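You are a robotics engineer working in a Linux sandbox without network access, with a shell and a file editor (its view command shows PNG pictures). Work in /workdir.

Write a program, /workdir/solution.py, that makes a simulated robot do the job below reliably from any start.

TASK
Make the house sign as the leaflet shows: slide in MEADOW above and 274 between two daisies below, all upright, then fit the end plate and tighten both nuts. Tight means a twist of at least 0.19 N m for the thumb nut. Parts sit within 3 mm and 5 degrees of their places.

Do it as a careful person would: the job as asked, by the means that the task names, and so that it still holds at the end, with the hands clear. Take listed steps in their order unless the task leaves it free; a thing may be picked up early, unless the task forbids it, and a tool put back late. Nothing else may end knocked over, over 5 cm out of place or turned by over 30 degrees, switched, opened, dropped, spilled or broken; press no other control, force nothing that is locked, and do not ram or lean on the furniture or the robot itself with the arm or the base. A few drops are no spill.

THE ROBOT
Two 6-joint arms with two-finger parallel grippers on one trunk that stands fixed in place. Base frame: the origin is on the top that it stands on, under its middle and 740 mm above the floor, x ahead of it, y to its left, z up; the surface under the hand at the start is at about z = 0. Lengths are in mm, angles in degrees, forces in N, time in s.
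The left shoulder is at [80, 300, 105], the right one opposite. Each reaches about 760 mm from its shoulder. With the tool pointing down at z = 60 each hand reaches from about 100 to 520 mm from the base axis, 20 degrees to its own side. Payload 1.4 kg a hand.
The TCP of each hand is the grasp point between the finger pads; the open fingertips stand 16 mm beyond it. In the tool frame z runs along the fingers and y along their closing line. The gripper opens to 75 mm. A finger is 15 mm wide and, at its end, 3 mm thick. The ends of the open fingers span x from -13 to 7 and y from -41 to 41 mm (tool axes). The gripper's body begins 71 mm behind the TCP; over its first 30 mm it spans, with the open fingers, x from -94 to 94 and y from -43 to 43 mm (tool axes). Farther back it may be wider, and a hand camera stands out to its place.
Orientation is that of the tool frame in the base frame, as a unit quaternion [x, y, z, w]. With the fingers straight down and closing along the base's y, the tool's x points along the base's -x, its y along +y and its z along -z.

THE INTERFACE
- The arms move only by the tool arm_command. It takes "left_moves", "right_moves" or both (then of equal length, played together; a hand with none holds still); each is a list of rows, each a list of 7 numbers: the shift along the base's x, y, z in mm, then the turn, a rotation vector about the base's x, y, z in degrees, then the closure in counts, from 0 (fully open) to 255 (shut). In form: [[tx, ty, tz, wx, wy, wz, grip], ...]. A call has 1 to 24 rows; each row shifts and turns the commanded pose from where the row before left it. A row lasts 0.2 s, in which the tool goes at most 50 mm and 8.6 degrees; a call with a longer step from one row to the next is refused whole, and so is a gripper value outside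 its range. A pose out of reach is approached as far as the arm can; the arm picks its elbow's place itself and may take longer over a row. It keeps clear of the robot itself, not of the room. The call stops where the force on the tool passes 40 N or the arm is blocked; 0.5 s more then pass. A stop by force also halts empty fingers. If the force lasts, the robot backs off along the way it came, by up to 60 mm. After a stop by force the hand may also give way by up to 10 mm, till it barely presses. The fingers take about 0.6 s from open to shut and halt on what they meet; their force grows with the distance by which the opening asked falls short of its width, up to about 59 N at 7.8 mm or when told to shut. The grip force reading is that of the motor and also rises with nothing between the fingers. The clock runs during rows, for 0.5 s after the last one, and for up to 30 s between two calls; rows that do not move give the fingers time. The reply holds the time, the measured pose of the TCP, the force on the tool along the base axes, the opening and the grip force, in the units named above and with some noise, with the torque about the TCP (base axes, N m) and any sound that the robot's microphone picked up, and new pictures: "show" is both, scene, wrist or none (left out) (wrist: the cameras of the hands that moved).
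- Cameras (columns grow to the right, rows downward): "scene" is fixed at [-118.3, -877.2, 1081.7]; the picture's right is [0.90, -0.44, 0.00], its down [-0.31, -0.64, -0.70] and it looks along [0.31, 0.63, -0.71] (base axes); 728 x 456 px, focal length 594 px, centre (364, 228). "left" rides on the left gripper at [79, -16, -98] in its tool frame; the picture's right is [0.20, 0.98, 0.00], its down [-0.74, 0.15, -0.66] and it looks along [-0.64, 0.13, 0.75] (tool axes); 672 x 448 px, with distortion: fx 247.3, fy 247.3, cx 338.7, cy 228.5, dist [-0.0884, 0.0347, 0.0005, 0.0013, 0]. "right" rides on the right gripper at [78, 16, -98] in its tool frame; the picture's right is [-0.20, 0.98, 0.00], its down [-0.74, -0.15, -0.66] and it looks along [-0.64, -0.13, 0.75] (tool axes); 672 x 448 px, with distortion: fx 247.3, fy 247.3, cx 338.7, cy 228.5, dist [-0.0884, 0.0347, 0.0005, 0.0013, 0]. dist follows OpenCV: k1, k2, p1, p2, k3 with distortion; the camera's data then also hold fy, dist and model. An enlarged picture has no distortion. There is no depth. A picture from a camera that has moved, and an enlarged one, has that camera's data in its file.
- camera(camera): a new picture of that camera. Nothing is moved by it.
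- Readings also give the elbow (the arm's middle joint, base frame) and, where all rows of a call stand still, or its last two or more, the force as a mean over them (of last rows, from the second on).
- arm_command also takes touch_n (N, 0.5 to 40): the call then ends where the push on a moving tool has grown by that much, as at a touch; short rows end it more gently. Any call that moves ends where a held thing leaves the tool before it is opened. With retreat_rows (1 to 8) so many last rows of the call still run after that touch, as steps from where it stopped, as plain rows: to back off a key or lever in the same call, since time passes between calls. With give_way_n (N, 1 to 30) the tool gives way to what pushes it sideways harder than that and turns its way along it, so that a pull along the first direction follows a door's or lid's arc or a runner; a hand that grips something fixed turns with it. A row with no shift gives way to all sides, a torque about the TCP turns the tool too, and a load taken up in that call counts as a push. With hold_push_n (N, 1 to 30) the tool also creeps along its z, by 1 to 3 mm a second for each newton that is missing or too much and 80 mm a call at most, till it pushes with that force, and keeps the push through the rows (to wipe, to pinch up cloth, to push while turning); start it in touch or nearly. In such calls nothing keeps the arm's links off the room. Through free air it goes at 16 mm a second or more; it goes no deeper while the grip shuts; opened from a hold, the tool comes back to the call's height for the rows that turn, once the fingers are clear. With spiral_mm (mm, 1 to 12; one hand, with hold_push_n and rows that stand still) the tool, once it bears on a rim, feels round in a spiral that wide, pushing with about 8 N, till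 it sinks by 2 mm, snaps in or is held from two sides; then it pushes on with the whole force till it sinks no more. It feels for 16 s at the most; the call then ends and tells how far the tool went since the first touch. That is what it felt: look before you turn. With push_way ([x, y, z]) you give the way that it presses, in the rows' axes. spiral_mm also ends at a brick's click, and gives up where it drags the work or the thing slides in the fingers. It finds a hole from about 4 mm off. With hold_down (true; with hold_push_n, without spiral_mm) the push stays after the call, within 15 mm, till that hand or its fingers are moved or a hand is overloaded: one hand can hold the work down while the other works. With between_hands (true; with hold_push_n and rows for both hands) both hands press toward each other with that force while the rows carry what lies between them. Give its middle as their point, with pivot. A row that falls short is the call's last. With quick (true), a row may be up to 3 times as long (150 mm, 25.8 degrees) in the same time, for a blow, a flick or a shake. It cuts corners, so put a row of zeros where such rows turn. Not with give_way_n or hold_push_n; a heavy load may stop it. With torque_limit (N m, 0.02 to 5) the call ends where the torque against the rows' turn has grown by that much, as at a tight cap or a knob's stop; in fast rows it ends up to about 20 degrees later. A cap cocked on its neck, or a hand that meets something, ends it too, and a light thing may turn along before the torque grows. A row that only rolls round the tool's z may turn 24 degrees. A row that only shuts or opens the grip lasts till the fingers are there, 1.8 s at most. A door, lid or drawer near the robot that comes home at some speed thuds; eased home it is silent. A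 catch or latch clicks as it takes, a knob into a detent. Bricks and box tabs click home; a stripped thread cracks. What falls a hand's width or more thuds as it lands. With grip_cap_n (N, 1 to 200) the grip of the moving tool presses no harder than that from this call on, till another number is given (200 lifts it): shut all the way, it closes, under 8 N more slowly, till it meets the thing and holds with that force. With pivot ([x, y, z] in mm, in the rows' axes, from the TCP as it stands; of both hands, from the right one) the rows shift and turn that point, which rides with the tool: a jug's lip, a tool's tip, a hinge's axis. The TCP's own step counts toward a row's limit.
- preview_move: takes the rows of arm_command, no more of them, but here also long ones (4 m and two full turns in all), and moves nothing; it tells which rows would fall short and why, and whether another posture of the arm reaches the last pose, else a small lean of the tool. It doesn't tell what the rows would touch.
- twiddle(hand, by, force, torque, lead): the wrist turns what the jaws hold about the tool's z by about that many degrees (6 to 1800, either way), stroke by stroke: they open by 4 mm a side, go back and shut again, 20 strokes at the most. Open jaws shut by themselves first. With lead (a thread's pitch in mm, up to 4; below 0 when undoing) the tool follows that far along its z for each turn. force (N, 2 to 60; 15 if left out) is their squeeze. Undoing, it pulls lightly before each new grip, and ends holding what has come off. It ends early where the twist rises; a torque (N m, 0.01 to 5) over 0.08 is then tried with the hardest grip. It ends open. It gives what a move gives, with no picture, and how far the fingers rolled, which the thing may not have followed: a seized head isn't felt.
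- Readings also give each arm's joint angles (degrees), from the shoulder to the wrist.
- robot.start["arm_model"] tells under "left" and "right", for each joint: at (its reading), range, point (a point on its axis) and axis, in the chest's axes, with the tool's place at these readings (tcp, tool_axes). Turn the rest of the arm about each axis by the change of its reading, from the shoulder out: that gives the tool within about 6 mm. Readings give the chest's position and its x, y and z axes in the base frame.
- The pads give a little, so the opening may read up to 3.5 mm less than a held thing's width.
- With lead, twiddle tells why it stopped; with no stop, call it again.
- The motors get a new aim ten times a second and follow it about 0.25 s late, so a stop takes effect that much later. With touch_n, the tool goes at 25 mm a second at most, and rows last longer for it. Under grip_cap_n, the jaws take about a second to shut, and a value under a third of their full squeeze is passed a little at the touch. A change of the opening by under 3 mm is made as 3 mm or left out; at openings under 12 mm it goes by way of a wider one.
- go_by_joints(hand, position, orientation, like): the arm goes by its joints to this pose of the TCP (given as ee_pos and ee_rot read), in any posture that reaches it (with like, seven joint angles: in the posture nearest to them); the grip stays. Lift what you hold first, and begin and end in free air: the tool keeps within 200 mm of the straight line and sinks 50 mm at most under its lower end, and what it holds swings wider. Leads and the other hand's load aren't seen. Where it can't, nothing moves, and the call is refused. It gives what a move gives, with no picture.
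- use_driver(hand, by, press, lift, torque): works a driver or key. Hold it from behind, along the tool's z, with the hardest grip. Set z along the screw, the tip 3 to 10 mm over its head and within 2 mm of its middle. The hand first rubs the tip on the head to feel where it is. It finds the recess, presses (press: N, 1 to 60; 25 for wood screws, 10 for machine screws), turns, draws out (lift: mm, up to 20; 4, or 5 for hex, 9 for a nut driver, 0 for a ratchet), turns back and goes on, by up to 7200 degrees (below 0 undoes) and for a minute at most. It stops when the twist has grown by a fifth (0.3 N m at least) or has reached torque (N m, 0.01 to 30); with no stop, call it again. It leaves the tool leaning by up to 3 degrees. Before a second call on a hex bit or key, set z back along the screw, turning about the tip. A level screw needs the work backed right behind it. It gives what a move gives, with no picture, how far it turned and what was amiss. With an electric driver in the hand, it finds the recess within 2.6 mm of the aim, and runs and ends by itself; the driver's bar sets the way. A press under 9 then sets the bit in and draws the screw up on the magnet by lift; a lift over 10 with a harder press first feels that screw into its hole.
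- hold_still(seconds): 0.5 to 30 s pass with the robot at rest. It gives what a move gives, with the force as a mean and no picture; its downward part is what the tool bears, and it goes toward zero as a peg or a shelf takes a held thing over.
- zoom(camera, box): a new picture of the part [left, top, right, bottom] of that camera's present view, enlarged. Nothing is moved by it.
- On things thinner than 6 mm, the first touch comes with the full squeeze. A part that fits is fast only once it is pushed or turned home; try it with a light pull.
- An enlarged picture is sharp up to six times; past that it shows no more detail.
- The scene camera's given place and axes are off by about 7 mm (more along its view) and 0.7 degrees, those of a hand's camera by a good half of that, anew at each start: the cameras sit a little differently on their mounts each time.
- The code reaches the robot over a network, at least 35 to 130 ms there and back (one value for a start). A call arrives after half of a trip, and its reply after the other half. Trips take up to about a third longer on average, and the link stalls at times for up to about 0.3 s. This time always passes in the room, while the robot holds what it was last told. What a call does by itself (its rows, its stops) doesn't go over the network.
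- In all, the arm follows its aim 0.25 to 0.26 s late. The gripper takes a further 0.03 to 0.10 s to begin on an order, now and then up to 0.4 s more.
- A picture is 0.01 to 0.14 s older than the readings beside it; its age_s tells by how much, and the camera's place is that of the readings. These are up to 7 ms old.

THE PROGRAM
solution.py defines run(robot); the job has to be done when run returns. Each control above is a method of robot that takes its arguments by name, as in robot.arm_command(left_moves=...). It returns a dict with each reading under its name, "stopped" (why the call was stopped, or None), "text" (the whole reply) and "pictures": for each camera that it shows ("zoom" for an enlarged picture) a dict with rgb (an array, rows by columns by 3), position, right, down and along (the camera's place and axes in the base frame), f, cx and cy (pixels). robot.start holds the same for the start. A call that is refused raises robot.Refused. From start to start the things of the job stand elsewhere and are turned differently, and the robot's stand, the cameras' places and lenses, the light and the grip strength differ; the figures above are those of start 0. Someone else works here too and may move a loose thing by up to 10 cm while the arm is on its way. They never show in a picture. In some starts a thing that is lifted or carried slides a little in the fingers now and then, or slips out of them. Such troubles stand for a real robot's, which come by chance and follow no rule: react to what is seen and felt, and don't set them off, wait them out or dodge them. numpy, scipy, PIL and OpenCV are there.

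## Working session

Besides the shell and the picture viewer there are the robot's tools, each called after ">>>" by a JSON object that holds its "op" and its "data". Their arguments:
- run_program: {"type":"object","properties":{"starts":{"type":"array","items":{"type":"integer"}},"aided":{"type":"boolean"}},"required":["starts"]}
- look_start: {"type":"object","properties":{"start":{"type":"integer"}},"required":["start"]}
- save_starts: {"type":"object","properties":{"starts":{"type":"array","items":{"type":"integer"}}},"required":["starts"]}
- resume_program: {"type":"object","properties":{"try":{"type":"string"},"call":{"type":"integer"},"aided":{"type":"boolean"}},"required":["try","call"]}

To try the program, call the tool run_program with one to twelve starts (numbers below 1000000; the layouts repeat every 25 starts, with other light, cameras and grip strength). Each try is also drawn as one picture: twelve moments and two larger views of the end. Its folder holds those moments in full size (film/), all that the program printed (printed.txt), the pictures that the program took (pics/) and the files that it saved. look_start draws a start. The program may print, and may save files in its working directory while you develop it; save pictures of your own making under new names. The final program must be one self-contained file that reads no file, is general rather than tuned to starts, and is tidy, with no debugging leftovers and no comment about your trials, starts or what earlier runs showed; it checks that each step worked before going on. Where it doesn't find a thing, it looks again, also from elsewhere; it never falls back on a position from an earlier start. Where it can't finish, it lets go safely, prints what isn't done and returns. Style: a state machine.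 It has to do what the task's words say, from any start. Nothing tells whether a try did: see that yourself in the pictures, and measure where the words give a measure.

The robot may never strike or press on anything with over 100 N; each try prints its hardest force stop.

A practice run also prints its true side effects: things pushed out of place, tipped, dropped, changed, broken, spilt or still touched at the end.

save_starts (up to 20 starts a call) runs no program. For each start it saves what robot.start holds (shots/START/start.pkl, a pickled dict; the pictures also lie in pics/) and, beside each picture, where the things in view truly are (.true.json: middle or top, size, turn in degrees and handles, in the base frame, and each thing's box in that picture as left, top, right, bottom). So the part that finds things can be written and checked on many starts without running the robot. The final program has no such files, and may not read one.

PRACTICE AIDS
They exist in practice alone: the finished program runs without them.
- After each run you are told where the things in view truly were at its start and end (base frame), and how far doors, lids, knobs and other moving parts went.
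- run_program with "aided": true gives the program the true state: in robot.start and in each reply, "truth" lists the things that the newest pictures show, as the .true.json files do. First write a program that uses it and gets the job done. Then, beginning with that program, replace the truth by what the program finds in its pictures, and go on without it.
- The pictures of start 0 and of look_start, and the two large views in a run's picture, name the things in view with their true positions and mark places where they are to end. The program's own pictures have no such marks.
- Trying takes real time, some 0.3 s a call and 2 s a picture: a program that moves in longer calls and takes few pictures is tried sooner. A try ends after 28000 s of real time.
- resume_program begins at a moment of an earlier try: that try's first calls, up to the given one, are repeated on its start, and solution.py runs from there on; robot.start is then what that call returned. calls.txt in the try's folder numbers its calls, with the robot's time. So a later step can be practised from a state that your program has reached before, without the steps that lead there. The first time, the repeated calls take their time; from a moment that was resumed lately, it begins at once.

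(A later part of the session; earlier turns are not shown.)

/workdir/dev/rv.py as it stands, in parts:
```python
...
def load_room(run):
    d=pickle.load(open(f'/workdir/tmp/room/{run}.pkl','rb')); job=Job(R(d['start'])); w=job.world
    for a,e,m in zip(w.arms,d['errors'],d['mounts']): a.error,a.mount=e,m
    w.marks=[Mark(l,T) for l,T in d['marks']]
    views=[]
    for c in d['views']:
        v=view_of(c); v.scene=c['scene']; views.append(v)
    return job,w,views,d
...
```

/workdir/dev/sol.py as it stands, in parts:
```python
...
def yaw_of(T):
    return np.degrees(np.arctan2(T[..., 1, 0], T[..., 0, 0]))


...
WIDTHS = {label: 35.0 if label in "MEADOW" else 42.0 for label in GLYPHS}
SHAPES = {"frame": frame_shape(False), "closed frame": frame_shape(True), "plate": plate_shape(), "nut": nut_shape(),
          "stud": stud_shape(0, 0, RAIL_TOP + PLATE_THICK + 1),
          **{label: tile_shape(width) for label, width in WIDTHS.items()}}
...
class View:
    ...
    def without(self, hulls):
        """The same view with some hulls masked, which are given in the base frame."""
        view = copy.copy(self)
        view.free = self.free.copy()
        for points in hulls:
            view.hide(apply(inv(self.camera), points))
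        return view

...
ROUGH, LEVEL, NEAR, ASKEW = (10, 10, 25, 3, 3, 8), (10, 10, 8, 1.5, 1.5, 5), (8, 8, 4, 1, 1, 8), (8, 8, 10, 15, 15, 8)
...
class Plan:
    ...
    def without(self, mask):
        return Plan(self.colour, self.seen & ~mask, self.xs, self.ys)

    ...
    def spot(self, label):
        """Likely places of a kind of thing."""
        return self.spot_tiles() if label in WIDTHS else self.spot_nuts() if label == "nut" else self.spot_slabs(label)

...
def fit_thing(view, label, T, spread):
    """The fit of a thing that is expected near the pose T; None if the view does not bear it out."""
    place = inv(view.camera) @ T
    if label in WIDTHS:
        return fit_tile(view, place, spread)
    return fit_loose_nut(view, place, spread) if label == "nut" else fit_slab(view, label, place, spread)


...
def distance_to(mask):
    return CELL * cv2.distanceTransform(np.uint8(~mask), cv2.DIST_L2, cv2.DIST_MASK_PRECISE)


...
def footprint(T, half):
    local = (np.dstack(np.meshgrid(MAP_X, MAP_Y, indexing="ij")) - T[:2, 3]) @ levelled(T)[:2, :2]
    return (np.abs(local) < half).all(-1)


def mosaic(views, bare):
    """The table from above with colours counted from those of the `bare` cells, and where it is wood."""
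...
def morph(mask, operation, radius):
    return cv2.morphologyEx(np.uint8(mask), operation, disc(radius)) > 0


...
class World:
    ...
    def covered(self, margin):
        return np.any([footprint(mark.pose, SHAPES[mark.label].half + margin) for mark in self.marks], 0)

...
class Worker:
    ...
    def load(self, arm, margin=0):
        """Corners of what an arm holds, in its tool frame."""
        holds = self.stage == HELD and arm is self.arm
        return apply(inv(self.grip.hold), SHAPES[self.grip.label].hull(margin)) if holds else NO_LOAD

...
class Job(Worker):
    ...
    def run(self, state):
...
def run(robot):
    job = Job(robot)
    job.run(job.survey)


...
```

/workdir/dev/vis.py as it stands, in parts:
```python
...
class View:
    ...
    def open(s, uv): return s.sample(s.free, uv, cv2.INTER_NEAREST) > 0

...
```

```bash
cd /workdir; cat src/e_find.py
```

```text
# ---------------------------------------------------------------- finding things in a picture

# How far a pose may differ from the expected one, along and about the thing's own axes.
ROUGH, LEVEL, NEAR, ASKEW = (10, 10, 25, 3, 3, 8), (10, 10, 8, 1.5, 1.5, 5), (8, 8, 4, 1, 1, 8), (8, 8, 10, 15, 15, 8)
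STEADY, IN_CHANNEL = (5, 5, 2, 0.4, 0.4, 2), (8, 1.5, 0.5, 0.5, 0.5, 3)
ON_STUD, ON_STUDS, LYING_FLAT = (1, 1, 5, 1, 1, 1), (1, 1, 5, 3, 8, 1), (0.5, 0.5, 2, 0.5, 2, 0.3)

BLUE, YELLOW, RED = (-0.9, -1.05), (-0.45, 1.2), (-0.65, 1.0)
FINGER_OUTLINES = {
    -1: ([(6.6, 3.4, 12.4), (6.6, 4.5, 6.1), (6.6, 5.9, -1.5), (6.6, 7.2, -10.1), (6.6, 11.4, -21.1), (6.6, 17, -34.3)],
         [(5, 0.7, 16.1), (0.2, 1, 17.7), (-8.2, 1.8, 22.2), (-12.7, 1.8, 18.4), (-19, 2, 13), (-28, 2.4, 5.3)],
         [(6.4, 2.9, 14.4), (6.4, 2, 14.8)]),
    1: ([(6.6, 1.7, 13.2), (6.6, 2.7, 7.8), (6.6, 3.9, 1.2), (6.6, 5, -6.6), (6.6, 7.8, -16.1), (6.6, 13, -27.9)],
        [(5, -1, 14.6), (0.2, -0.8, 15.4), (-8.2, 1.1, 18.8), (-12.7, 1.4, 14.6), (-19, 1.6, 8.8), (-28, 2.5, 0.6)],
        [(6.5, -0.1, 14.4), (6.4, 1.2, 14.8)])}


def painted_face(label):
    """Brightness and warmth of a tile's face, at 2 cells a mm about its middle (rows along x)."""
    face = np.zeros((161, 161, 2), np.float32)
    face[:, round(80 + 2 * BAND_Y):], face[:, :round(80 + 2 * WAVE_Y)] = YELLOW, BLUE
    for width, *points in GLYPHS.get(label, ()):
        cells = np.round(80 + 2 * np.reshape(points, (-1, 2))[:, ::-1]).astype(np.int32)
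        cv2.polylines(face, [cells], False, RED if label == "daisy" else BLUE, round(2 * width - 1))
    if label == "daisy":
        cv2.circle(face, (83, 80), 8, YELLOW, -1)
    return cv2.GaussianBlur(face, (0, 0), 2)


def unit(patches):
    """Patches (..., samples, channels) as zero-mean unit vectors, for correlation."""
    centred = (patches - patches.mean(-2, keepdims=True)).reshape(patches.shape[:-2] + (-1,))
    return centred / (length(centred)[..., None] + 1e-6)


FACE_POINTS = grid(np.arange(-15, 15.1, 1.5), np.arange(-25.5, 25.6, 1.5), [TILE_THICK])
ON_GLYPH = np.abs(FACE_POINTS[:, 1] - 1.5) < 17
FACES = np.array([painted_face(label)[tuple((80 + 2 * FACE_POINTS[:, :2]).astype(int).T)] for label in GLYPHS])


class Plan:
    """Colours on a level grid (rows along x), and where they are seen."""

    def __init__(self, colour, seen, xs, ys):
        self.colour, self.seen, self.xs, self.ys = colour, seen, xs, ys
        self.cell = xs[1] - xs[0]
        self.layers = np.dstack([colour[..., 0] * seen, colour[..., 1] * seen, seen]).astype(np.float32)

    def without(self, mask):
        return Plan(self.colour, self.seen & ~mask, self.xs, self.ys)

    def mean(self, pattern, reach, yaw):
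        """Mean brightness and warmth, and the share that is seen, under a pattern of a thing's own x and y."""
        steps = self.cell * np.arange(-(reach // self.cell) - 1, reach // self.cell + 2)
        x, y = np.meshgrid(steps, steps, indexing="ij")
        cosine, sine = np.cos(np.radians(yaw)), np.sin(np.radians(yaw))
        kernel = pattern(cosine * x + sine * y, cosine * y - sine * x).astype(np.float32)
        bright, warm, count = cv2.split(cv2.filter2D(self.layers, -1, kernel, borderType=cv2.BORDER_CONSTANT))
        return bright / np.maximum(count, 0.5), warm / np.maximum(count, 0.5), count / kernel.sum()

    def peaks(self, scores, yaws, least, spacing, most):
        """Poses of the highest local maxima of scores (yaw, x, y)."""
        scores = np.array(scores, np.float32)
        best, size = scores.max(0), int(spacing / self.cell) * 2 + 1
        found = np.argwhere((best == cv2.dilate(best, np.ones((size, size)))) & (best > least))
        found = sorted(found, key=lambda cell: -best[tuple(cell)])[:most]
        return [flat(self.xs[i], self.ys[j], yaws[scores[:, i, j].argmax()]) for i, j in found]

    def spot(self, label):
        """Likely places of a kind of thing."""
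        return self.spot_tiles() if label in WIDTHS else self.spot_nuts() if label == "nut" else self.spot_slabs(label)

    def spot_tiles(self):
        """Tiles have a yellow band, a white middle and a blue wave."""
        scores = {}
        for yaw in range(0, 180, 15):
            top, middle, bottom = (self.mean(lambda x, y: (np.abs(x) < 16.5) & (np.abs(y - at) < half), 32, yaw)
                                   for at, half in ((24, 3.3), (0, 20), (-24, 3.3)))
            for heading, band, wave in ((yaw, top, bottom), (yaw + 180, bottom, top)):
                least = np.minimum.reduce([band[1] - middle[1] + 0.2, middle[1] - wave[1], 1.5 * (middle[0] - wave[0])])
                scores[heading] = (least + 0.15 * (band[1] - wave[1])) * (np.minimum(top[2], bottom[2]) > 0.5)
        return self.peaks(list(scores.values()), list(scores), 0.22, 12, 24)

    def spot_nuts(self):
        """Nuts are discs that are warmer in colour than all around them."""
        _, warm, share = self.mean(lambda x, y: np.hypot(x, y) < 10.5, 11, 0)
        around = [self.mean(lambda x, y: np.hypot(x - 22, y) < 5.5, 27, yaw)[1] for yaw in range(0, 360, 60)]
        return self.peaks([(warm - np.sort(around, 0)[-2]) * (share > 0.7)], [0], 0.12, 14, 14)

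    def spot_slabs(self, label):
        """The frame and the plate are rectangles that are colder in colour than their surroundings."""
        (a, b), yaws, scores = SHAPES[label].half, np.arange(0, 180, 5), []
        for yaw in yaws:
            def warmth(pattern):
                return self.mean(pattern, np.hypot(a, b) + 15, yaw)[1:]
            inside, share = warmth(lambda x, y: (np.abs(x) < a) & (np.abs(y) < b))
            sides = [warmth(lambda x, y: (np.abs(k * x - a - 8) < 6) & (np.abs(y) < b))[0] for k in (1, -1)]
            sides += [warmth(lambda x, y: (np.abs(k * y - b - 8) < 6) & (np.abs(x) < a))[0] for k in (1, -1)]
            scores.append((np.sort(sides, 0)[:3].mean(0) - inside) * (share > 0.6))
        places = self.peaks(scores, yaws, 0.1, 30, 6)
        return places if label == "plate" else places + [place @ turn(2, 180) for place in places]


def window(view, middle, reach, cell, height):
    """The plan at a height around a place, cut down to what the view shows of it; None if nothing.

    Its warmth counts from that of the wood."""
    xs, ys = (middle[k] + np.arange(-reach, reach + 0.1, cell) for k in range(2))
    colour, seen = view.plan(inv(view.camera) @ shift(z=height), xs, ys)
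    seen &= np.hypot(xs[:, None] - view.camera[0, 3], ys - view.camera[1, 3]) < 2.4 * view.camera[2, 3]
    if seen.sum() * cell ** 2 < 1000:
        return None
    colour[..., 1] -= np.percentile(colour[seen, 1], 75)
    rows, columns = (slice(k.min(), k.max() + 2) for k in np.nonzero(seen))
    return Plan(colour[rows, columns], seen[rows, columns], xs[rows], ys[columns])


def match_face(view, places, labels):
    """Correlation of the picture with tile faces at several places: of the whole, and of the glyph."""
    uv = view.pixels(apply(places, FACE_POINTS))
    patches = view.sample(view.blurred(0.7 * view.scale(places[0])), uv)[..., :2]
    seen = view.shows(uv).mean(0) > 0.7
    if seen.mean() < 0.5:
        return np.zeros((2, len(places), len(labels)))
    faces = FACES[[list(GLYPHS).index(label) for label in labels]]
    return np.array([unit(patches[:, part]) @ unit(faces[:, part]).T for part in (seen, seen & ON_GLYPH)])


def edge_stages(view, shape, place, *reaches):
    """Fitting stages that search so many mm, but two pixels at least."""
    return [(shape.edges, max(2.0, round(reach * view.scale(place))), None) for reach in reaches]


def fit_tile(view, expected, spread):
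    """The tile near a place in the camera's frame, with the label that its face shows."""
    labels, place, ray = list(GLYPHS), expected, expected[:3, 3] + TILE_THICK * expected[:3, 2]
    for step, least in ((1.5, 0.4), (1, 0.5), (0.4, 0.55)):
        nudges = step * grid((-3, 0, 3), (-3, 0, 3), (-7, 0, 7), (-0.045, 0, 0.045))
        places = shift(*(nudges[:, 3:] * ray).T) @ place @ flat(*nudges[:, :3].T)
        whole = match_face(view, places, labels)[0]
        at, which = np.unravel_index(whole.argmax(), whole.shape)
        place = places[at]
        if whole.max() < least:
            return None
    fit = view.fit(expected, edge_stages(view, SHAPES[labels[which]], place, 2, 1.5, 1, 1), spread, place)
    whole, glyph = match_face(view, fit.in_camera[None], labels)[:, 0]
    second, first = np.argsort(glyph)[-2:]
    sure = whole[first] > 0.7 and glyph[first] > max(0.6, glyph[second] + 0.1) and fit.share > 0.7
    return fit.named(labels[first], sure and WIDTHS[labels[first]] == WIDTHS[labels[which]])


def fit_nut(view, place, spread):
    """A nut: first its rim against all that is less warm, then all its edges."""
    def rim(eye):
        edges = SHAPES["nut"].edges(eye)
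        far_side = ((eye - edges[:, :3]) * edges[:, 6:]).sum(1) < 0
        return edges[(length(edges[:, :2]) > 6) & (far_side | (edges[:, 2] == NUT_BOSS))]
    stages = [(rim, max(2.0, round(reach * view.scale(place))), -WARMTH) for reach in (6, 3, 2)]
    return view.fit(place, stages + edge_stages(view, SHAPES["nut"], place, 1.2, 0.8), (*spread[:5], 0.01))


def fit_loose_nut(view, place, spread):
    fit = fit_nut(view, place, spread)
    rings = np.array([circle(0, 0, NUT_HEIGHT, radius, 12)[:, :3] for radius in (1.2, 7.5)])
    hole, top = np.median(view.sample(view.colour, view.pixels(apply(fit.in_camera, rings)))[..., 0], 1)
    return fit.named("nut", fit.share > 0.7 and fit.count > 50 and top - hole > 0.12)


def fit_standing_nut(view, place):
    """A nut that stands on its rim, told from a flat one by its silhouette; the pose has x toward its boss."""
    middle, up = place[:3, 3] + 10 * place[:3, 2], place[:3, 2]
    across, steps = pose(Rotation.align_vectors([middle], [Z])[0].as_matrix(), middle), np.arange(-32, 32.1, 0.5)
    colour, seen = view.plan(across, steps, steps)

    def likeness(T):
        outline = np.zeros((81, 81), np.float32)
        for body in NUT_BODIES:
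            cv2.fillConvexPoly(outline, cv2.convexHull(np.int32(320 + 16 * apply(inv(across) @ T, body)[:, 1::-1])), 1, shift=3)
        return cv2.matchTemplate(colour @ BRASSINESS, cv2.GaussianBlur(outline, (0, 0), 1.5), cv2.TM_CCOEFF_NORMED)
    places = place @ turn(2, np.arange(0, 360, 15))
    scores = np.array([likeness(T @ ON_RIM) for T in places])
    which, *cell = np.unravel_index(scores.argmax(), scores.shape)
    ray, reverse = apply(across, [(*(np.array(cell) / 2 - 12), 0)])[0], scores[which - len(places) // 2]
    fit = Fit(view.eye, shift(*ray * (middle @ up) / (ray @ up) - middle) @ places[which], share=scores.max())
    clear = fit.share > max(0.9, likeness(place).max() + 0.08, reverse.max() + 0.015)
    return fit.named("standing nut", clear and seen[24:-24, 24:-24].mean() > 0.95)


def fit_stud(view, place):
    """The stud whose axis is near the z axis of a place; only its place in plan is free."""
    edges = SHAPES["stud"].edges
    stages = [(edges, max(2.0, round(reach * view.scale(place))), -WARMTH) for reach in (2.5, 1.5)]
    fit = view.fit(place, stages + [(edges, 2.0, None)], (2, 2, 0.01, 0.01, 0.01, 0.01))
    return fit.named("stud", fit.share > 0.7)


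def fit_slab(view, label, place, spread, thorough=False):
    """The frame or the plate: first its outline against the wood, then all its edges, if need be from other starts."""
    shape, scale = SHAPES[label], view.scale(place)
    reaches = [round(reach * scale) for reach in 1.5 * spread[0] / np.array([1, 2, 4]) if reach > max(2, 2.5 / scale)]
    stages = edge_stages(view, shape, place, 2, 1.5, 1, 0.7)
    fit = view.fit(place, [(shape.outline, reach, WARMTH) for reach in reaches] + stages, spread)
    for reach in (10, 8)[:1 + thorough]:
        if fit.merit < 0.94 and (fit.share > 0.45 or thorough):
            for start in itertools.chain([place], view.likely_places(shape, fit.in_camera if fit.share > 0.5 else place, reach)):
                fit = max(fit, view.fit(place, stages, spread, start), key=lambda fit: fit.merit)
                if fit.merit > 0.94:
                    break
    return fit.named(label, fit.share > 0.7 and fit.count > 110)


def fit_thing(view, label, T, spread):
    """The fit of a thing that is expected near the pose T; None if the view does not bear it out."""
    place = inv(view.camera) @ T
    if label in WIDTHS:
        return fit_tile(view, place, spread)
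    return fit_loose_nut(view, place, spread) if label == "nut" else fit_slab(view, label, place, spread)


def fit_outline(view, label, place, spread):
    """The fit of a thing whose identity is known."""
    if label == "nut":
        return fit_nut(view, place, spread)
    return view.fit(place, edge_stages(view, SHAPES[label], place, 4, 2, 1, 0.7), spread)


def fit_known(view, label, T, spread):
    """The fit of a thing that should be at the pose T; its edges will do where glare hides the rest."""
    fit = fit_thing(view, label, T, spread)
    if fit:
        return fit if fit.label == label else None
    fit = fit_outline(view, label, inv(view.camera) @ T, spread)
    return fit.named(label, fit.share > 0.8 and fit.count > 40)


def fit_in_channel(view, label, T):
    """A tile under the lips, at the pose T or left behind on its way there; its face shows where."""
    places = inv(view.camera) @ T @ shift(np.arange(-12, 61, 1.5))
    likeness = match_face(view, places, [label])[0, :, 0]
    if likeness.max() < 0.75:
        return fit_known(view, label, T, IN_CHANNEL)
    place = places[likeness.argmax()]
    fit = view.fit(place, edge_stages(view, SHAPES[label], place, 2, 1.5, 1, 1), IN_CHANNEL)
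    return fit.named(label, fit.count > 20 and apart(fit.in_camera, place) < 3)


def fit_held(view, label, hold, mount):
    """A thing between the fingers, which may have slid and pitched along their faces; None if it is not seen."""
    def slid(nudges):
        x, z, pitch = nudges.T
        return inv(mount) @ shift(x, 0, z + TIP - 4) @ turn(1, pitch) @ shift(z=4 - TIP) @ inv(hold)
    closing = np.abs(hold[:3, 1]) > 0.7
    spread = (3, 3, 3, 3, 3) if label == "nut" else np.r_[np.where(closing, 0.8, 5), np.where(closing, 6, 0.8)]
    if label in WIDTHS:
        nudge = np.zeros(3)
        for step in (1, 0.33):
            nudges = nudge + step * grid(range(-12, 13, 3), range(-3, 10, 3), range(-24, 25, 8))
            likeness = match_face(view, slid(nudges), [label])[0, :, 0] - 0.003 * length(nudges / (1, 1, 2))
            nudge = nudges[likeness.argmax()]
        if likeness.max() > 0.6:
            stages = edge_stages(view, SHAPES[label], slid(nudge), 1.5, 1, 0.7)
            fits = [view.fit(slid(nudge), stages, spread, slid(start)) for start in (nudge, nudge + 1.5 * X, nudge - 1.5 * X, 0 * X)]
            fit = max(fits, key=lambda fit: fit.share - 0.01 * length((fit.in_camera - slid(0 * X))[:3, 3]))
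            return fit.named(label, fit.share > 0.6)
    best = Fit(None, None)
    for nudge in sorted(grid((0, -2, 2, -4, 4, -7, 7, -11, 11), (0, 6), (0, -12, 12, -24, 24)), key=length):
        best = max(best, fit_outline(view, label, slid(nudge), spread), key=lambda fit: fit.share * fit.count)
        if best.share > 0.9:
            break
    return best.named(label, best.share > 0.65)


def find(view, label, middle, reach, spread, base=0.0):
    """Fits of the things of a kind that lie at the height `base` around a place."""
    top, cell = (9, 2.0) if label == "nut" else (8, 3.0)
    plan = window(view, middle, reach, cell, base + top)
    places = [shift(z=base) @ place for place in (plan.spot(label) if plan else [])]
    fits, kept = [fit_thing(view, label, place, spread) for place in places], []
    if label == "nut" and not base:
        fits += [fit_standing_nut(view, inv(view.camera) @ place) for place in places]
    for fit in sorted(filter(None, fits), key=lambda fit: -fit.count):
        if all(length(fit.in_camera[:3, 3] - other.in_camera[:3, 3]) > 20 for other in kept):
            kept.append(fit)
    return kept


def find_mount(view, side):
    """Pose of a hand camera in its tool frame, from the outline of the open fingers; None if unclear."""
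    edges = []
    for finger, lines in FINGER_OUTLINES.items():
        for line, outward, step in zip(lines, (finger * Y, -finger * Y, Z), (1.2, 1.2, 0.23)):
            points = (np.array(line) + OPEN / 2 * Y) * (1, finger, 1)
            edges += [segment(a, b, outward, step) for a, b in zip(points, points[1:])]
    edges, expected = np.vstack(edges) * np.tile((1, side, 1), 3), inv(nominal_mount(side))
    nudges = grid(range(-10, 11), range(-9, 10), range(-10, 11, 2)) @ expected[:3, :3]
    normals = 2 * view.edge_normals(expected, edges[::3])[1]
    uv = view.pixels(apply(expected, edges[::3, :3] + nudges[:, None]))
    brightness = cv2.GaussianBlur(view.colour[..., 0], (0, 0), 1)
    contrast = np.clip(view.sample(brightness, uv + normals) - view.sample(brightness, uv - normals), -0.3, 0.5)
    fit = view.fit(expected, [(lambda eye: edges, reach, BRIGHTNESS) for reach in (4, 3, 2, 2)],
                   (10, 10, 10, 0.3, 0.3, 0.3), start=expected @ shift(*nudges[contrast.mean(1).argmax()]))
    return inv(fit.in_camera) if fit.share > 0.8 else None


def hide_hand(view, mount, gap):
    for side in (1, -1):
        hull = finger_hull(side, gap)
        view.hide(apply(inv(mount), (hull[:, None] + grid((-1.5, 1.5), (-2, 2), (1,))).reshape(-1, 3)))
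    view.hide(apply(inv(mount), corners(box(-90, 14, -60, 60, -100, -58))))
```

View /workdir/runs/041_start60/film.png

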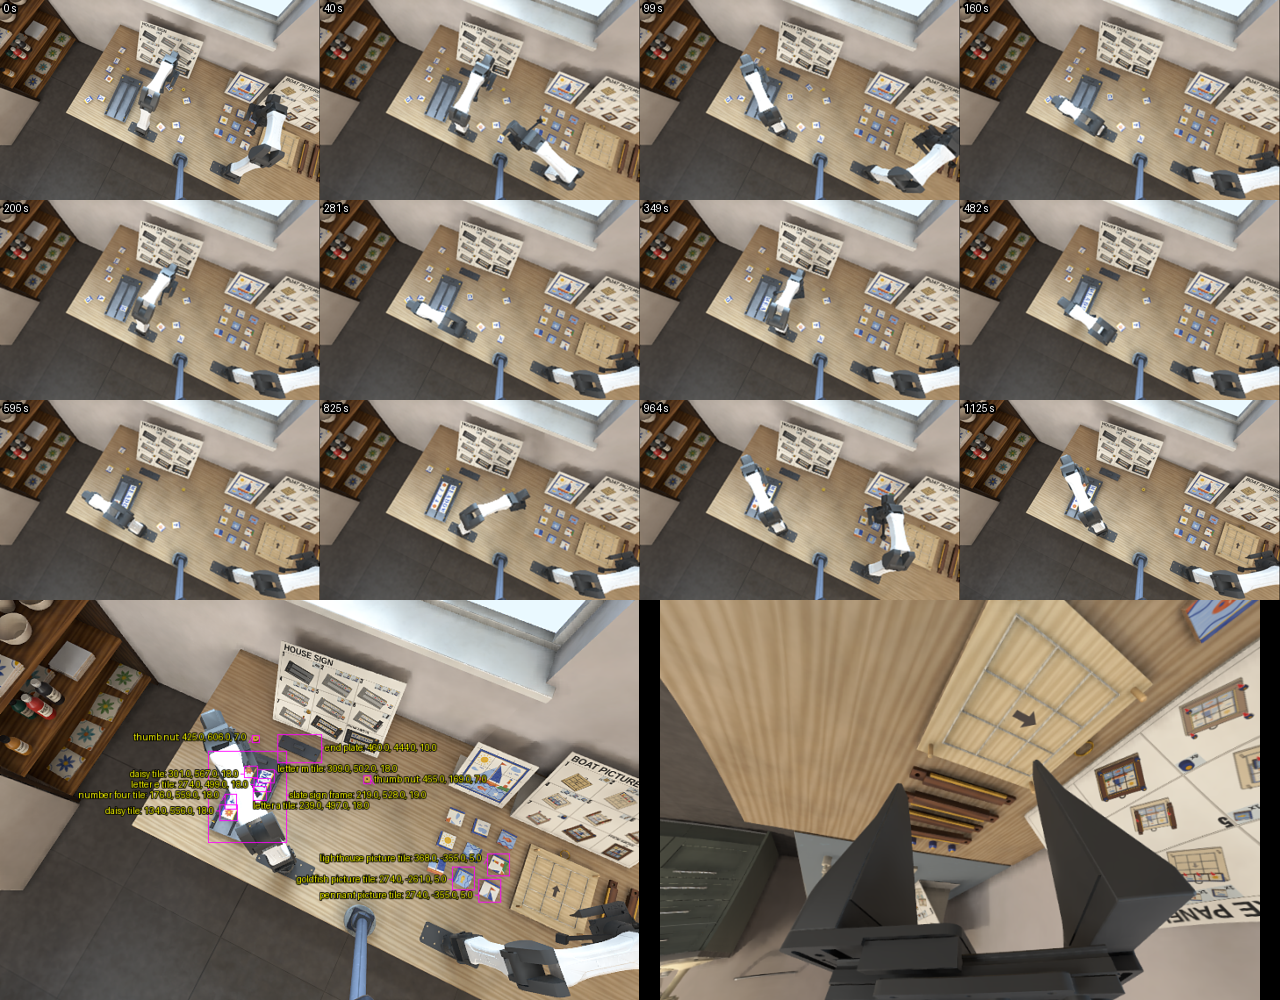

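```bash
cd /workdir; cat dev/tail.py; cat dev/rv.py; cat dev/st.py; ls tmp/room | wc -l; ls tmp/room; cat src/d_view.py
```

```text
import sys,os,time; sys.path.insert(0,'/workdir/dev')
from harness import Tap
_log=[None,None,0]
def note(*words):
    out=[]
    for i,w in enumerate(words):
        if isinstance(w,View):
            im=cv2.resize(w.rgb[:,:,::-1],None,fx=1.5,fy=1.5,interpolation=cv2.INTER_CUBIC)
            for f in words[i+1]:
                if f and f.detail:
                    for p,g in zip(w.pixels(apply(f.in_camera,f.detail[0][:,:3])),f.detail[2]): cv2.circle(im,tuple(int(x) for x in ((p+.5)*1.5-.5)*8),7,(0,255,0) if g else (0,0,255),-1,cv2.LINE_AA,3)
            _log[2]+=1; name=f'v{_log[2]:03d}_{words[0]}.jpg'; os.makedirs('dbg',exist_ok=True); cv2.imwrite('dbg/'+name,im); out.append(name[:4])
        elif isinstance(w,list) and all(isinstance(f,Fit) or f is None for f in w): out+=[f'{f.share:.2f}/{f.count}' if f else 'None' for f in w]
        elif isinstance(w,(float,np.floating)): out.append(f'{w:.2f}')
        else: out.append(str(w))
    if words[0]=='--': out.append(f'#{_log[1].count} {time.time()-_t0:.0f}s')
    print(*out,file=_log[0],flush=True)
_t0=time.time()
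import pickle,json
class _P(pickle.Pickler):
    def persistent_id(s,o): return 'robot' if o is _log[1] else ('cls',o.__name__) if isinstance(o,type) and globals().get(o.__name__) is o and o.__module__==Job.__module__ else None
class _U(pickle.Unpickler):
    def persistent_load(s,p): return _log[1] if p=='robot' else globals()[p[1]]
_advance=Job.advance
def _save(self):
    for a in self.world.arms: a.reply={k:v for k,v in a.reply.items() if k!='pictures'}
    with open(f'state_{_log[1].count}.pkl','wb') as f: _P(f).dump(self)
def advance(self):
    r=_advance(self)
    if len(self.steps) in DEV.get('forget',{}).get(os.path.basename(os.getcwd()).split('start')[-1],()): self.world.retire(self.world.frame)
    if len(self.steps)<=3 or DEV.get('all'): _save(self)
    return r
Job.advance=advance
_survey=Job.survey
def survey(self):
    r=_survey(self); _save(self); note('rss',resource.getrusage(resource.RUSAGE_SELF).ru_maxrss//1024)
    return None if DEV.get('survey') else r
import resource
_dm=World.draw_map
def draw_map(self,views,labels):
    _dm(self,views,labels)
    if len(labels)>1 and type(_log[1]).__name__=='Tap':
        out=dict(views=[dict(pic=dict(rgb=v.rgb,f=v.focal[0],fy=v.focal[1],cx=v.centre[0]+.5,cy=v.centre[1]+.5,dist=v.distortion),free=np.packbits(v.free),camera=v.camera,scene=v.eye is self.scene) for v in views],
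                 marks=[(k.label,k.pose) for k in self.marks],counts=[len(k.sightings) for k in self.marks],errors=[a.error for a in self.arms],mounts=[a.mount for a in self.arms],start=dict(_log[1].start))
        pickle.dump(out,open('/workdir/tmp/room/'+os.path.basename(os.getcwd())+'.pkl','wb'))
World.draw_map=draw_map
Job.survey=survey
DEV=json.load(open('/workdir/dev/cfg.json'))
def run(robot):
    np.set_printoptions(precision=1,suppress=True,linewidth=160); cv2.setNumThreads(1)
    _log[0]=open('log.txt','w'); _log[1]=robot=robot if type(robot).__name__=='Replay' else Tap(robot)
    if DEV.get('state'):
        job=_U(open('/workdir/runs/'+DEV['state'],'rb')).load(); robot.count=int(DEV['state'].split('_')[-1][:-4])
        experiment(job) if "experiment" in globals() else job.run(job.choose)
    else:
        job=Job(robot); job.run(job.survey)
from reg import *
class R:
    Refused=Exception
    def __init__(s,start): s.start=start
def load_room(run):
    d=pickle.load(open(f'/workdir/tmp/room/{run}.pkl','rb')); job=Job(R(d['start'])); w=job.world
    for a,e,m in zip(w.arms,d['errors'],d['mounts']): a.error,a.mount=e,m
    w.marks=[Mark(l,T) for l,T in d['marks']]
    views=[]
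    for c in d['views']:
        v=view_of(c); v.scene=c['scene']; views.append(v)
    return job,w,views,d
def picture(w,views,extra=None):
    tot=np.zeros((len(MAP_X),len(MAP_Y),3)); n=np.zeros(tot.shape[:2])
    for v in views:
        uv=v.pixels(P:=apply(inv(v.camera),np.dstack([*np.meshgrid(MAP_X,MAP_Y,indexing='ij'),0*n])))
        slant=np.hypot(MAP_X[:,None]-v.camera[0,3],MAP_Y-v.camera[1,3])/v.camera[2,3]
        k=v.shows(uv)*(P[...,2]>10)*(slant<2.4)*(1+slant**2)**-1.5; tot+=k[...,None]*v.sample(v.rgb,uv); n+=k
    im=(tot/np.maximum(n,1e-6)[...,None]).astype(np.uint8)[:,:,::-1]; S=1.75
    im=cv2.resize(im,None,fx=S,fy=S,interpolation=cv2.INTER_LINEAR)
    H=cv2.resize(w.room.boards.astype(np.float32),None,fx=S,fy=S)
    for lv,col in ((5,(0,255,0)),(60,(0,255,255)),(150,(0,128,255)),(260,(0,0,255))):
        cv2.drawContours(im,cv2.findContours(np.uint8(H>lv),cv2.RETR_LIST,cv2.CHAIN_APPROX_NONE)[0],-1,col,1)
    px=lambda p:np.int32(np.c_[(p[:,1]-MAP_Y[0])/CELL+.5,(p[:,0]-MAP_X[0])/CELL+.5]*S)
    for m in w.marks: cv2.polylines(im,[px(apply(m.pose,np.array([(1,1,0),(1,-1,0),(-1,-1,0),(-1,1,0)])*(*SHAPES[m.label].half,0)))],True,(255,0,255),1)
    for p in extra or []: cv2.polylines(im,[px(p)],True,(255,255,0),1)
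    return np.ascontiguousarray(im[::-1,::-1])
if __name__=='__main__':
    ims=[]
    for run in sys.argv[1:]:
        job,w,views,d=load_room(run); w.draw_map(views,())
        ims.append(picture(w,views,[apply(flat(433,-348,179),[(210,96,0),(-210,96,0),(-210,-96,0),(210,-96,0)])] if run.endswith('t12') else None)); cv2.putText(ims[-1],run,(5,20),0,.6,(255,255,255))
    sheet(ims,3)
import sys,pickle; sys.path.insert(0,'/workdir/dev')
import sol
from sol import *
np.set_printoptions(precision=1,suppress=True,linewidth=200)
class _U(pickle.Unpickler):
    def persistent_load(s,p): return None if p=='robot' else getattr(sol,p[1])
def state(name): return _U(open('/workdir/runs/'+name,'rb')).load()
51
022_start18.pkl
022_start2.pkl
024_start0.pkl
024_start12.pkl
024_start5.pkl
026_start101.pkl
026_start103.pkl
026_start104.pkl
026_start106.pkl
026_start107.pkl
026_start108.pkl
027_start1.pkl
027_start3.pkl
027_start4.pkl
027_start6.pkl
027_start7.pkl
029_start1.pkl
029_start11.pkl
029_start4.pkl
029_start6.pkl
029_start7.pkl
031_start10.pkl
031_start26.pkl
031_start36.pkl
031_start8.pkl
031_start9.pkl
032_start13.pkl
032_start14.pkl
032_start15.pkl
032_start16.pkl
032_start9.pkl
033_start13.pkl
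033_start17.pkl
033_start19.pkl
033_start20.pkl
033_start21.pkl
034_start12.pkl
034_start22.pkl
034_start23.pkl
034_start24.pkl
034_start25.pkl
035_start29.pkl
035_start35.pkl
035_start45.pkl
035_start50.pkl
035_start62.pkl
041_start54.pkl
041_start60.pkl
041_start63.pkl
041_start70.pkl
041_start87.pkl


# ---------------------------------------------------------------- pictures

WARMTH = np.array([0, 1, 0], np.float32)
BRIGHTNESS = np.array([1, 0, 0], np.float32)
BRASSINESS = np.array([0, 0.5, 1], np.float32)


class View:
    """One picture with its camera; `free` marks the pixels that are not masked."""

    def __init__(self, picture, eye):
        self.rgb, self.eye = np.asarray(picture["rgb"]), eye
        self.focal = np.array([picture["f"], picture.get("fy", picture["f"])])
        self.centre = np.array([picture["cx"], picture["cy"]]) - 0.5
        self.distortion = np.array(picture.get("dist", [0] * 5), float)
        self.size = np.array(self.rgb.shape[1::-1])
        self.free = np.ones(self.rgb.shape[:2], np.uint8)

    @property
    @functools.lru_cache(maxsize=3)
    def plain(self):
        return np.float32(self.rgb) / np.float32(1.7 * self.rgb.mean())

    @property
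    @functools.lru_cache(maxsize=3)
    def colour(self):
        """Log brightness, warmth (red over blue) and greenness."""
        return cv2.transform(np.log(np.float32(self.rgb) + 12), np.array([[2, 2, 2], [6, 0, -6], [-3, 6, -3]]) / 6)

    @functools.lru_cache(maxsize=8)
    def smoothed(self, level):
        return cv2.GaussianBlur(self.colour, (0, 0), np.exp(level / 2.5))

    @property
    def camera(self):
        return self.eye.camera()

    def scale(self, place):
        """Pixels a mm at a place in the camera's frame."""
        return self.focal[0] / length(place[:3, 3])

    def blurred(self, pixels):
        return self.smoothed(round(2.5 * np.log(max(pixels, 0.4))))

    def pixels(self, points):
        """Pixels of points given in the camera's frame."""
        depth = np.maximum(points[..., 2], 1e-3)
        x, y = points[..., 0] / depth, points[..., 1] / depth
        r = np.minimum(x * x + y * y, 4)
        k1, k2, p1, p2, k3 = self.distortion
        gain = 1 + r * (k1 + r * (k2 + r * k3))
        return np.stack([x * gain + 2 * p1 * x * y + p2 * (r + 2 * x * x),
                         y * gain + p1 * (r + 2 * y * y) + 2 * p2 * x * y], -1) * self.focal + self.centre

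    @staticmethod
    def sample(image, uv, method=cv2.INTER_LINEAR, border=cv2.BORDER_REPLICATE):
        places = np.clip(uv, -10, 4000).astype(np.float32).reshape(uv.shape[0], -1, 2)
        return cv2.remap(image, places, None, method, borderMode=border).reshape(uv.shape[:-1] + image.shape[2:])

    def shows(self, uv):
        return self.sample(self.free, uv, cv2.INTER_NEAREST, cv2.BORDER_CONSTANT) > 0

    def hide(self, points):
        """Mask the hull of points given in the camera's frame."""
        points = points[points[:, 2] > 5]
        if len(points) > 2:
            hull = cv2.convexHull(np.clip(self.pixels(points), -9000, 9000).astype(np.int32))
            cv2.fillConvexPoly(self.free, hull, 0)

    def without(self, hulls):
        """The same view with some hulls masked, which are given in the base frame."""
        view = copy.copy(self)
        view.free = self.free.copy()
        for points in hulls:
            view.hide(apply(inv(self.camera), points))
        return view

    def plan(self, in_camera, xs, ys):
        """Colours on a grid in the plane z = 0 of a frame (rows along x), and where they are seen."""
        points = in_camera[:3, 3] + xs[:, None, None] * in_camera[:3, 0] + ys[None, :, None] * in_camera[:3, 1]
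        uv = self.pixels(points)
        coarse = self.focal[0] * (xs[1] - xs[0]) / max(np.median(length(points)), 50)
        return self.sample(self.blurred(0.4 * coarse), uv), self.shows(uv) & (points[..., 2] > 10)

    def edge_normals(self, in_camera, edges):
        points = apply(in_camera, edges[:, :3])
        uv = self.pixels(points)
        along, outward = (self.pixels(points + 0.2 * edges[:, k:k + 3] @ in_camera[:3, :3].T) - uv for k in (3, 6))
        normals = along[:, ::-1] * (-1, 1) / (length(along)[:, None] + 1e-9)
        return uv, normals * np.where((outward * normals).sum(1) < 0, -1, 1)[:, None]

    def nearest_edges(self, uv, normals, reach, rising):
        """Offset and strength of the likeliest edge along each normal.

        `rising` names the colour that grows outward; with None any contrast counts."""
        steps = np.arange(-reach - 1.5, reach + 1.6, 0.5)
        across = np.array([-1.5, 0, 1.5])[:, None] * (normals[:, ::-1] * (-1, 1))[:, None, None]
        places = (uv[:, None] + steps[:, None] * normals[:, None])[:, :, None] + across
        profile = self.sample(self.plain if rising is None else self.colour, places).mean(2)
        slope = profile[:, 3:] - profile[:, :-3]
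        slope = length(slope) if rising is None else slope @ rising
        seen = self.shows(places[:, :, 1])
        seen, steps = seen[:, 5:] & seen[:, :-5], steps[2:-3] + 0.25
        before, here, after = slope[:, :-2], slope[:, 1:-1], slope[:, 2:]
        merit = np.sqrt(np.maximum(here, 0)) * np.exp(-(steps / reach) ** 2) * ((here >= after) & (here > before) & seen)
        at = np.arange(len(uv)), merit.argmax(1)
        vertex = 0.25 * (after[at] - before[at]) / np.maximum(2 * here[at] - before[at] - after[at], 1e-6)
        found = merit[at] > 0
        return np.where(found, steps[at[1]] + vertex, 0), np.where(found, here[at], 0)

    def likely_places(self, shape, place, reach):
        """Shifts of a place at which a shape's edges have the most contrast across them, best first."""
        edges = shape.edges(inv(place)[:3, 3])
        edges = edges[self.shows(self.pixels(apply(place, edges[:, :3]))[None])[0]] if len(edges) else edges
        if len(edges) < 15:
            return
        edges, step = edges[::len(edges) // 150 + 1], max(1.5 / self.scale(place), 1.2)
        nudges = grid(*[np.arange(-reach, reach, step)] * 2, range(-6, 7, 2))
        across = self.edge_normals(place, edges)[1] * max(1, 0.6 * step * self.scale(place))
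        uv, image = self.pixels(apply(place, edges[:, :3] + nudges[:, None])), cv2.GaussianBlur(self.plain, (0, 0), 1)
        contrast = length(self.sample(image, uv + across) - self.sample(image, uv - across))
        merit = (np.minimum(contrast, 0.08) * self.shows(uv)).mean(1)
        for _ in range(4):
            best = nudges[merit.argmax()]
            merit[length(nudges - best) < 3] = 0
            yield place @ shift(*best)

    def fit(self, expected, stages, spread, start=None):
        """Pose of a shape in the camera's frame, from its edges.

        Each stage is (edges seen from a point, reach in pixels, rising colour); `spread` tells how far
        the pose may differ from the expected one along and about each of its own axes."""
        T, prior = expected if start is None else start, np.diag(1 / np.square(spread, dtype=float))
        for edges_from, reach, rising in stages:
            edges = edges_from(inv(T)[:3, 3])
            uv, normals = self.edge_normals(T, edges) if len(edges) else (np.zeros((1, 2)) - 9, None)
            seen = self.shows(uv[:, None])[:, 0]
            if seen.sum() < 15:
                return Fit(self.eye, T)
            edges, uv, normals = edges[seen], uv[seen], normals[seen]
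            offsets, strength = self.nearest_edges(uv, normals, reach, rising)
            goals = uv + offsets[:, None] * normals
            for scale in np.maximum(reach / np.array([1, 2, 4, 4]), 0.5):
                points = apply(T, edges[:, :3])
                uv = self.pixels(points)
                errors = ((goals - uv) * normals).sum(1)
                slopes = np.stack([((self.pixels(points + 0.1 * T[:3, k]) - uv) * normals).sum(1) * 10
                                   for k in range(3)], 1)
                J = np.c_[slopes, np.radians(np.cross(edges[:, :3], slopes))]
                weights = np.clip((strength - 0.02) / 0.08, 0, 1) / (2 * scale * (1 + (errors / scale) ** 2)) ** 2
                information = J.T @ (J * weights[:, None])
                pull = J.T @ (weights * errors) - prior @ untwist(inv(expected) @ T)
                T = T @ twist(np.linalg.solve(information + prior, pull))
        good = (np.abs(errors) < 1 + 0.2 * self.focal[0] / T[2, 3]) & (strength > 0.04)
        Fit.latest = edges, errors, good  # dev
        offset = untwist(inv(expected) @ T)
        return Fit(self.eye, T, information, good.mean(), good.sum(), offset @ prior @ offset)


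class Fit:
    """A measured pose in a camera's frame, with the share and number of edge samples that bear it out.

    Its merit is that share, less some for the surprise of finding the thing there."""

    def __init__(self, eye, in_camera, information=None, share=0.0, count=0, surprise=0.0):
        self.eye, self.in_camera, self.information, self.label = eye, in_camera, information, None
        self.share, self.count, self.merit = share, count, share - 0.01 * surprise
        self.detail = Fit.latest if count else None  # dev

    @property
    def pose(self):
        return self.eye.camera() @ self.in_camera

    def named(self, label, sound):
        self.label = label
        return self if sound else None
```

```bash
cd /workdir/dev; cat reg.py | head -40; cat > h40.py <<'EOF'
from rv import *
job,w,views,d=load_room(sys.argv[1])
tiles=[m for m in w.marks if m.label in WIDTHS]
near,on=(np.any([footprint(t.pose,r) for t in tiles],0) for r in (70,40))
w.marks=[m for m in w.marks if m.label not in('plate','nut')]
plan,wood=mosaic(views,near&~on)
label='plate'
too_far = distance_to(morph(wood, cv2.MORPH_OPEN, 12)) > SHAPES[label].half.min() + 20
places = plan.without(w.covered(3) | too_far).spot(label)
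for p in places:
    fits=[fit_thing(v,label,p,LEVEL) for v in views]
    print(p[:2,3],yaw_of(p),[f'{f.share:.2f}/{f.count}' for f in fits if f])
im=np.uint8(np.clip(128+plan.colour*200,0,255))
im=np.hstack([im[::-1,::-1,0],im[::-1,::-1,1],np.uint8(wood[::-1,::-1]*255)])
cv2.imwrite('/workdir/tmp/a.png',cv2.resize(im,None,fx=1.4,fy=1.4))
EOF
python h40.py 041_start60; python h40.py 031_start10;python h40.py 035_start35; python h40.py 041_start60 >/dev/null
```

```text
import sys,pickle,glob; sys.path.insert(0,'/workdir/dev')
from sol import *
import sol
np.set_printoptions(precision=1,suppress=True,linewidth=200)
class Eye:
    def __init__(s,T): s.T=T
    def camera(s): return s.T
def cases(fn=None,caller=None,runs='*'):
    for f in sorted(glob.glob(f'/workdir/tmp/reg/{runs}.pkl')):
        for c in pickle.load(open(f,'rb')):
            if fn in (None,c['fn']) and caller in (None,c['caller']):
                c['run']=f.split('/')[-1][:-4]; yield c
def view_of(c):
    v=View(c['pic'],Eye(c['camera'])); v.free=np.unpackbits(c['free'])[:v.free.size].reshape(v.free.shape); v.rgb=c['pic']['rgb']; return v
def draw(v,fits,scale=1.2):
    im=cv2.resize(v.rgb[:,:,::-1],None,fx=scale,fy=scale,interpolation=cv2.INTER_CUBIC)
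    for f in fits:
        if f and f.detail:
            for p,g in zip(v.pixels(apply(f.in_camera,f.detail[0][:,:3])),f.detail[2]): cv2.circle(im,tuple(int(x) for x in ((p+.5)*scale-.5)*8),7,(0,255,0) if g else (0,0,255),-1,cv2.LINE_AA,3)
    return im
def sheet(ims,cols=2,name='/workdir/tmp/m.png'):
    ims=ims+[ims[0]*0]*(-len(ims)%cols); cv2.imwrite(name,np.vstack([np.hstack(ims[i:i+cols]) for i in range(0,len(ims),cols)]))
[ 275. -220.] 0.0 ['0.81/215', '0.81/113', '0.76/154', '0.81/214', '0.84/121']
[ 320. -265.] 90.0 ['0.75/199', '0.73/160']
[ 365. -215.] 0.0 ['0.88/231', '0.76/180']
[ -85. -525.] 150.0 []
[-30. -25.] 100.0 ['0.73/179']
[ 415. -265.] 90.0 ['0.83/220', '0.70/162', '0.70/186', '0.73/192']
[470. 450.] 0.0 ['0.99/261', '1.00/264', '0.87/200', '0.98/259', '1.00/245', '0.99/227', '1.00/263', '0.99/207', '1.00/264', '1.00/264', '0.99/125', '0.99/243', '0.99/237']
[ -60. -505.] 165.0 ['0.84/223']
[ 290. -220.] 0.0 ['0.83/219', '0.80/211']
[ 330. -265.] 90.0 ['0.94/231', '0.75/170', '0.89/220']
[ 425. -265.] 90.0 ['0.89/219', '0.70/143', '0.74/195', '0.82/200']
[ -50. -405.] 150.0 []
[470. 450.] 0.0 ['0.91/241', '1.00/263', '0.99/198', '0.99/262', '0.99/243', '0.99/243', '1.00/263', '0.98/255', '1.00/264', '1.00/264', '0.98/126', '0.99/242', '1.00/245']
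[ 480. -875.] 90.0 []
[ 430. -825.] 165.0 []
[ 290. -220.] 0.0 ['0.86/227', '0.70/117', '0.72/146', '0.81/215']
[ 330. -265.] 90.0 ['0.87/230', '0.75/167', '0.84/222']
[ 430. -265.] 90.0 ['0.89/234', '0.82/216']
```

View /workdir/tmp/a.png

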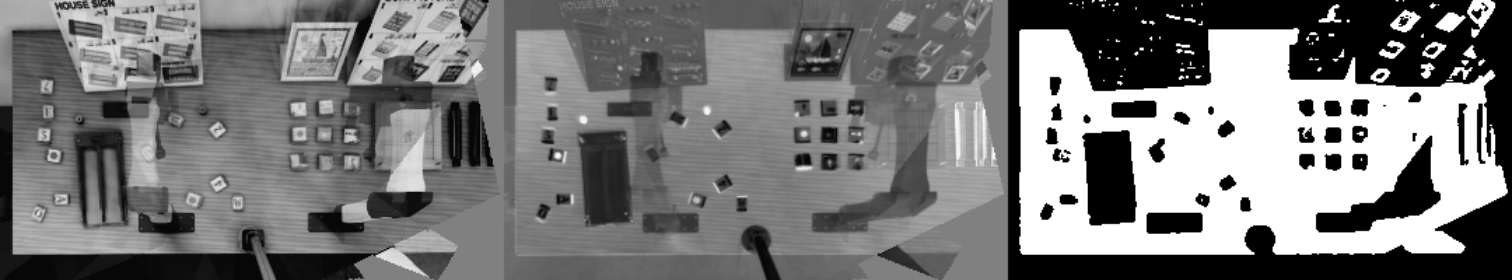

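```bash
cd /workdir/dev; grep -n "plate" ../src/c_shapes.py; cat > h41.py <<'EOF'
from rv import *
import json,os
def truth(run):
    n=int(run.split('start')[1])%25
    out={}
    for f in glob.glob(f'/workdir/shots/{n}/**/*.true.json',recursive=True):
        j=json.load(open(f))
        for t in (j if isinstance(j,list) else j.get('things',j)): out.setdefault(t['name'] if 'name' in t else str(t),t)
    return out
print(list(truth('x_start10').items())[:2])
EOF
python h41.py
```

```text
91:def plate_shape():
120:    """The slab with its fixed plate, lips and studs, and with either the low rails or the end plate."""
138:        plate, place = plate_shape(), np.r_[STUD_X, 0, RAIL_TOP, [0] * 6]
139:        boxes += list(plate.boxes + place[:3])
140:        groups += [(plate.groups[0][0] + place, FAR_SIDE, 0)]
167:SHAPES = {"frame": frame_shape(False), "closed frame": frame_shape(True), "plate": plate_shape(), "nut": nut_shape(),
[('slate sign frame', {'name': 'slate sign frame', 'centre': [219.0, 528.0, 19.0], 'size': [320.0, 160.0, 38.0], 'yaw': -176.0, 'tilt': 0, 'foot_top_z': [0.0, 38.0], 'box': [287, 226, 463, 328]}), ('letter m tile', {'name': 'letter m tile', 'centre': [425.0, 267.0, 4.0], 'size': [35.0, 55.0, 8.0], 'yaw': 151.0, 'tilt': 0, 'foot_top_z': [0.0, 8.0], 'box': [326, 173, 351, 189]})]
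```

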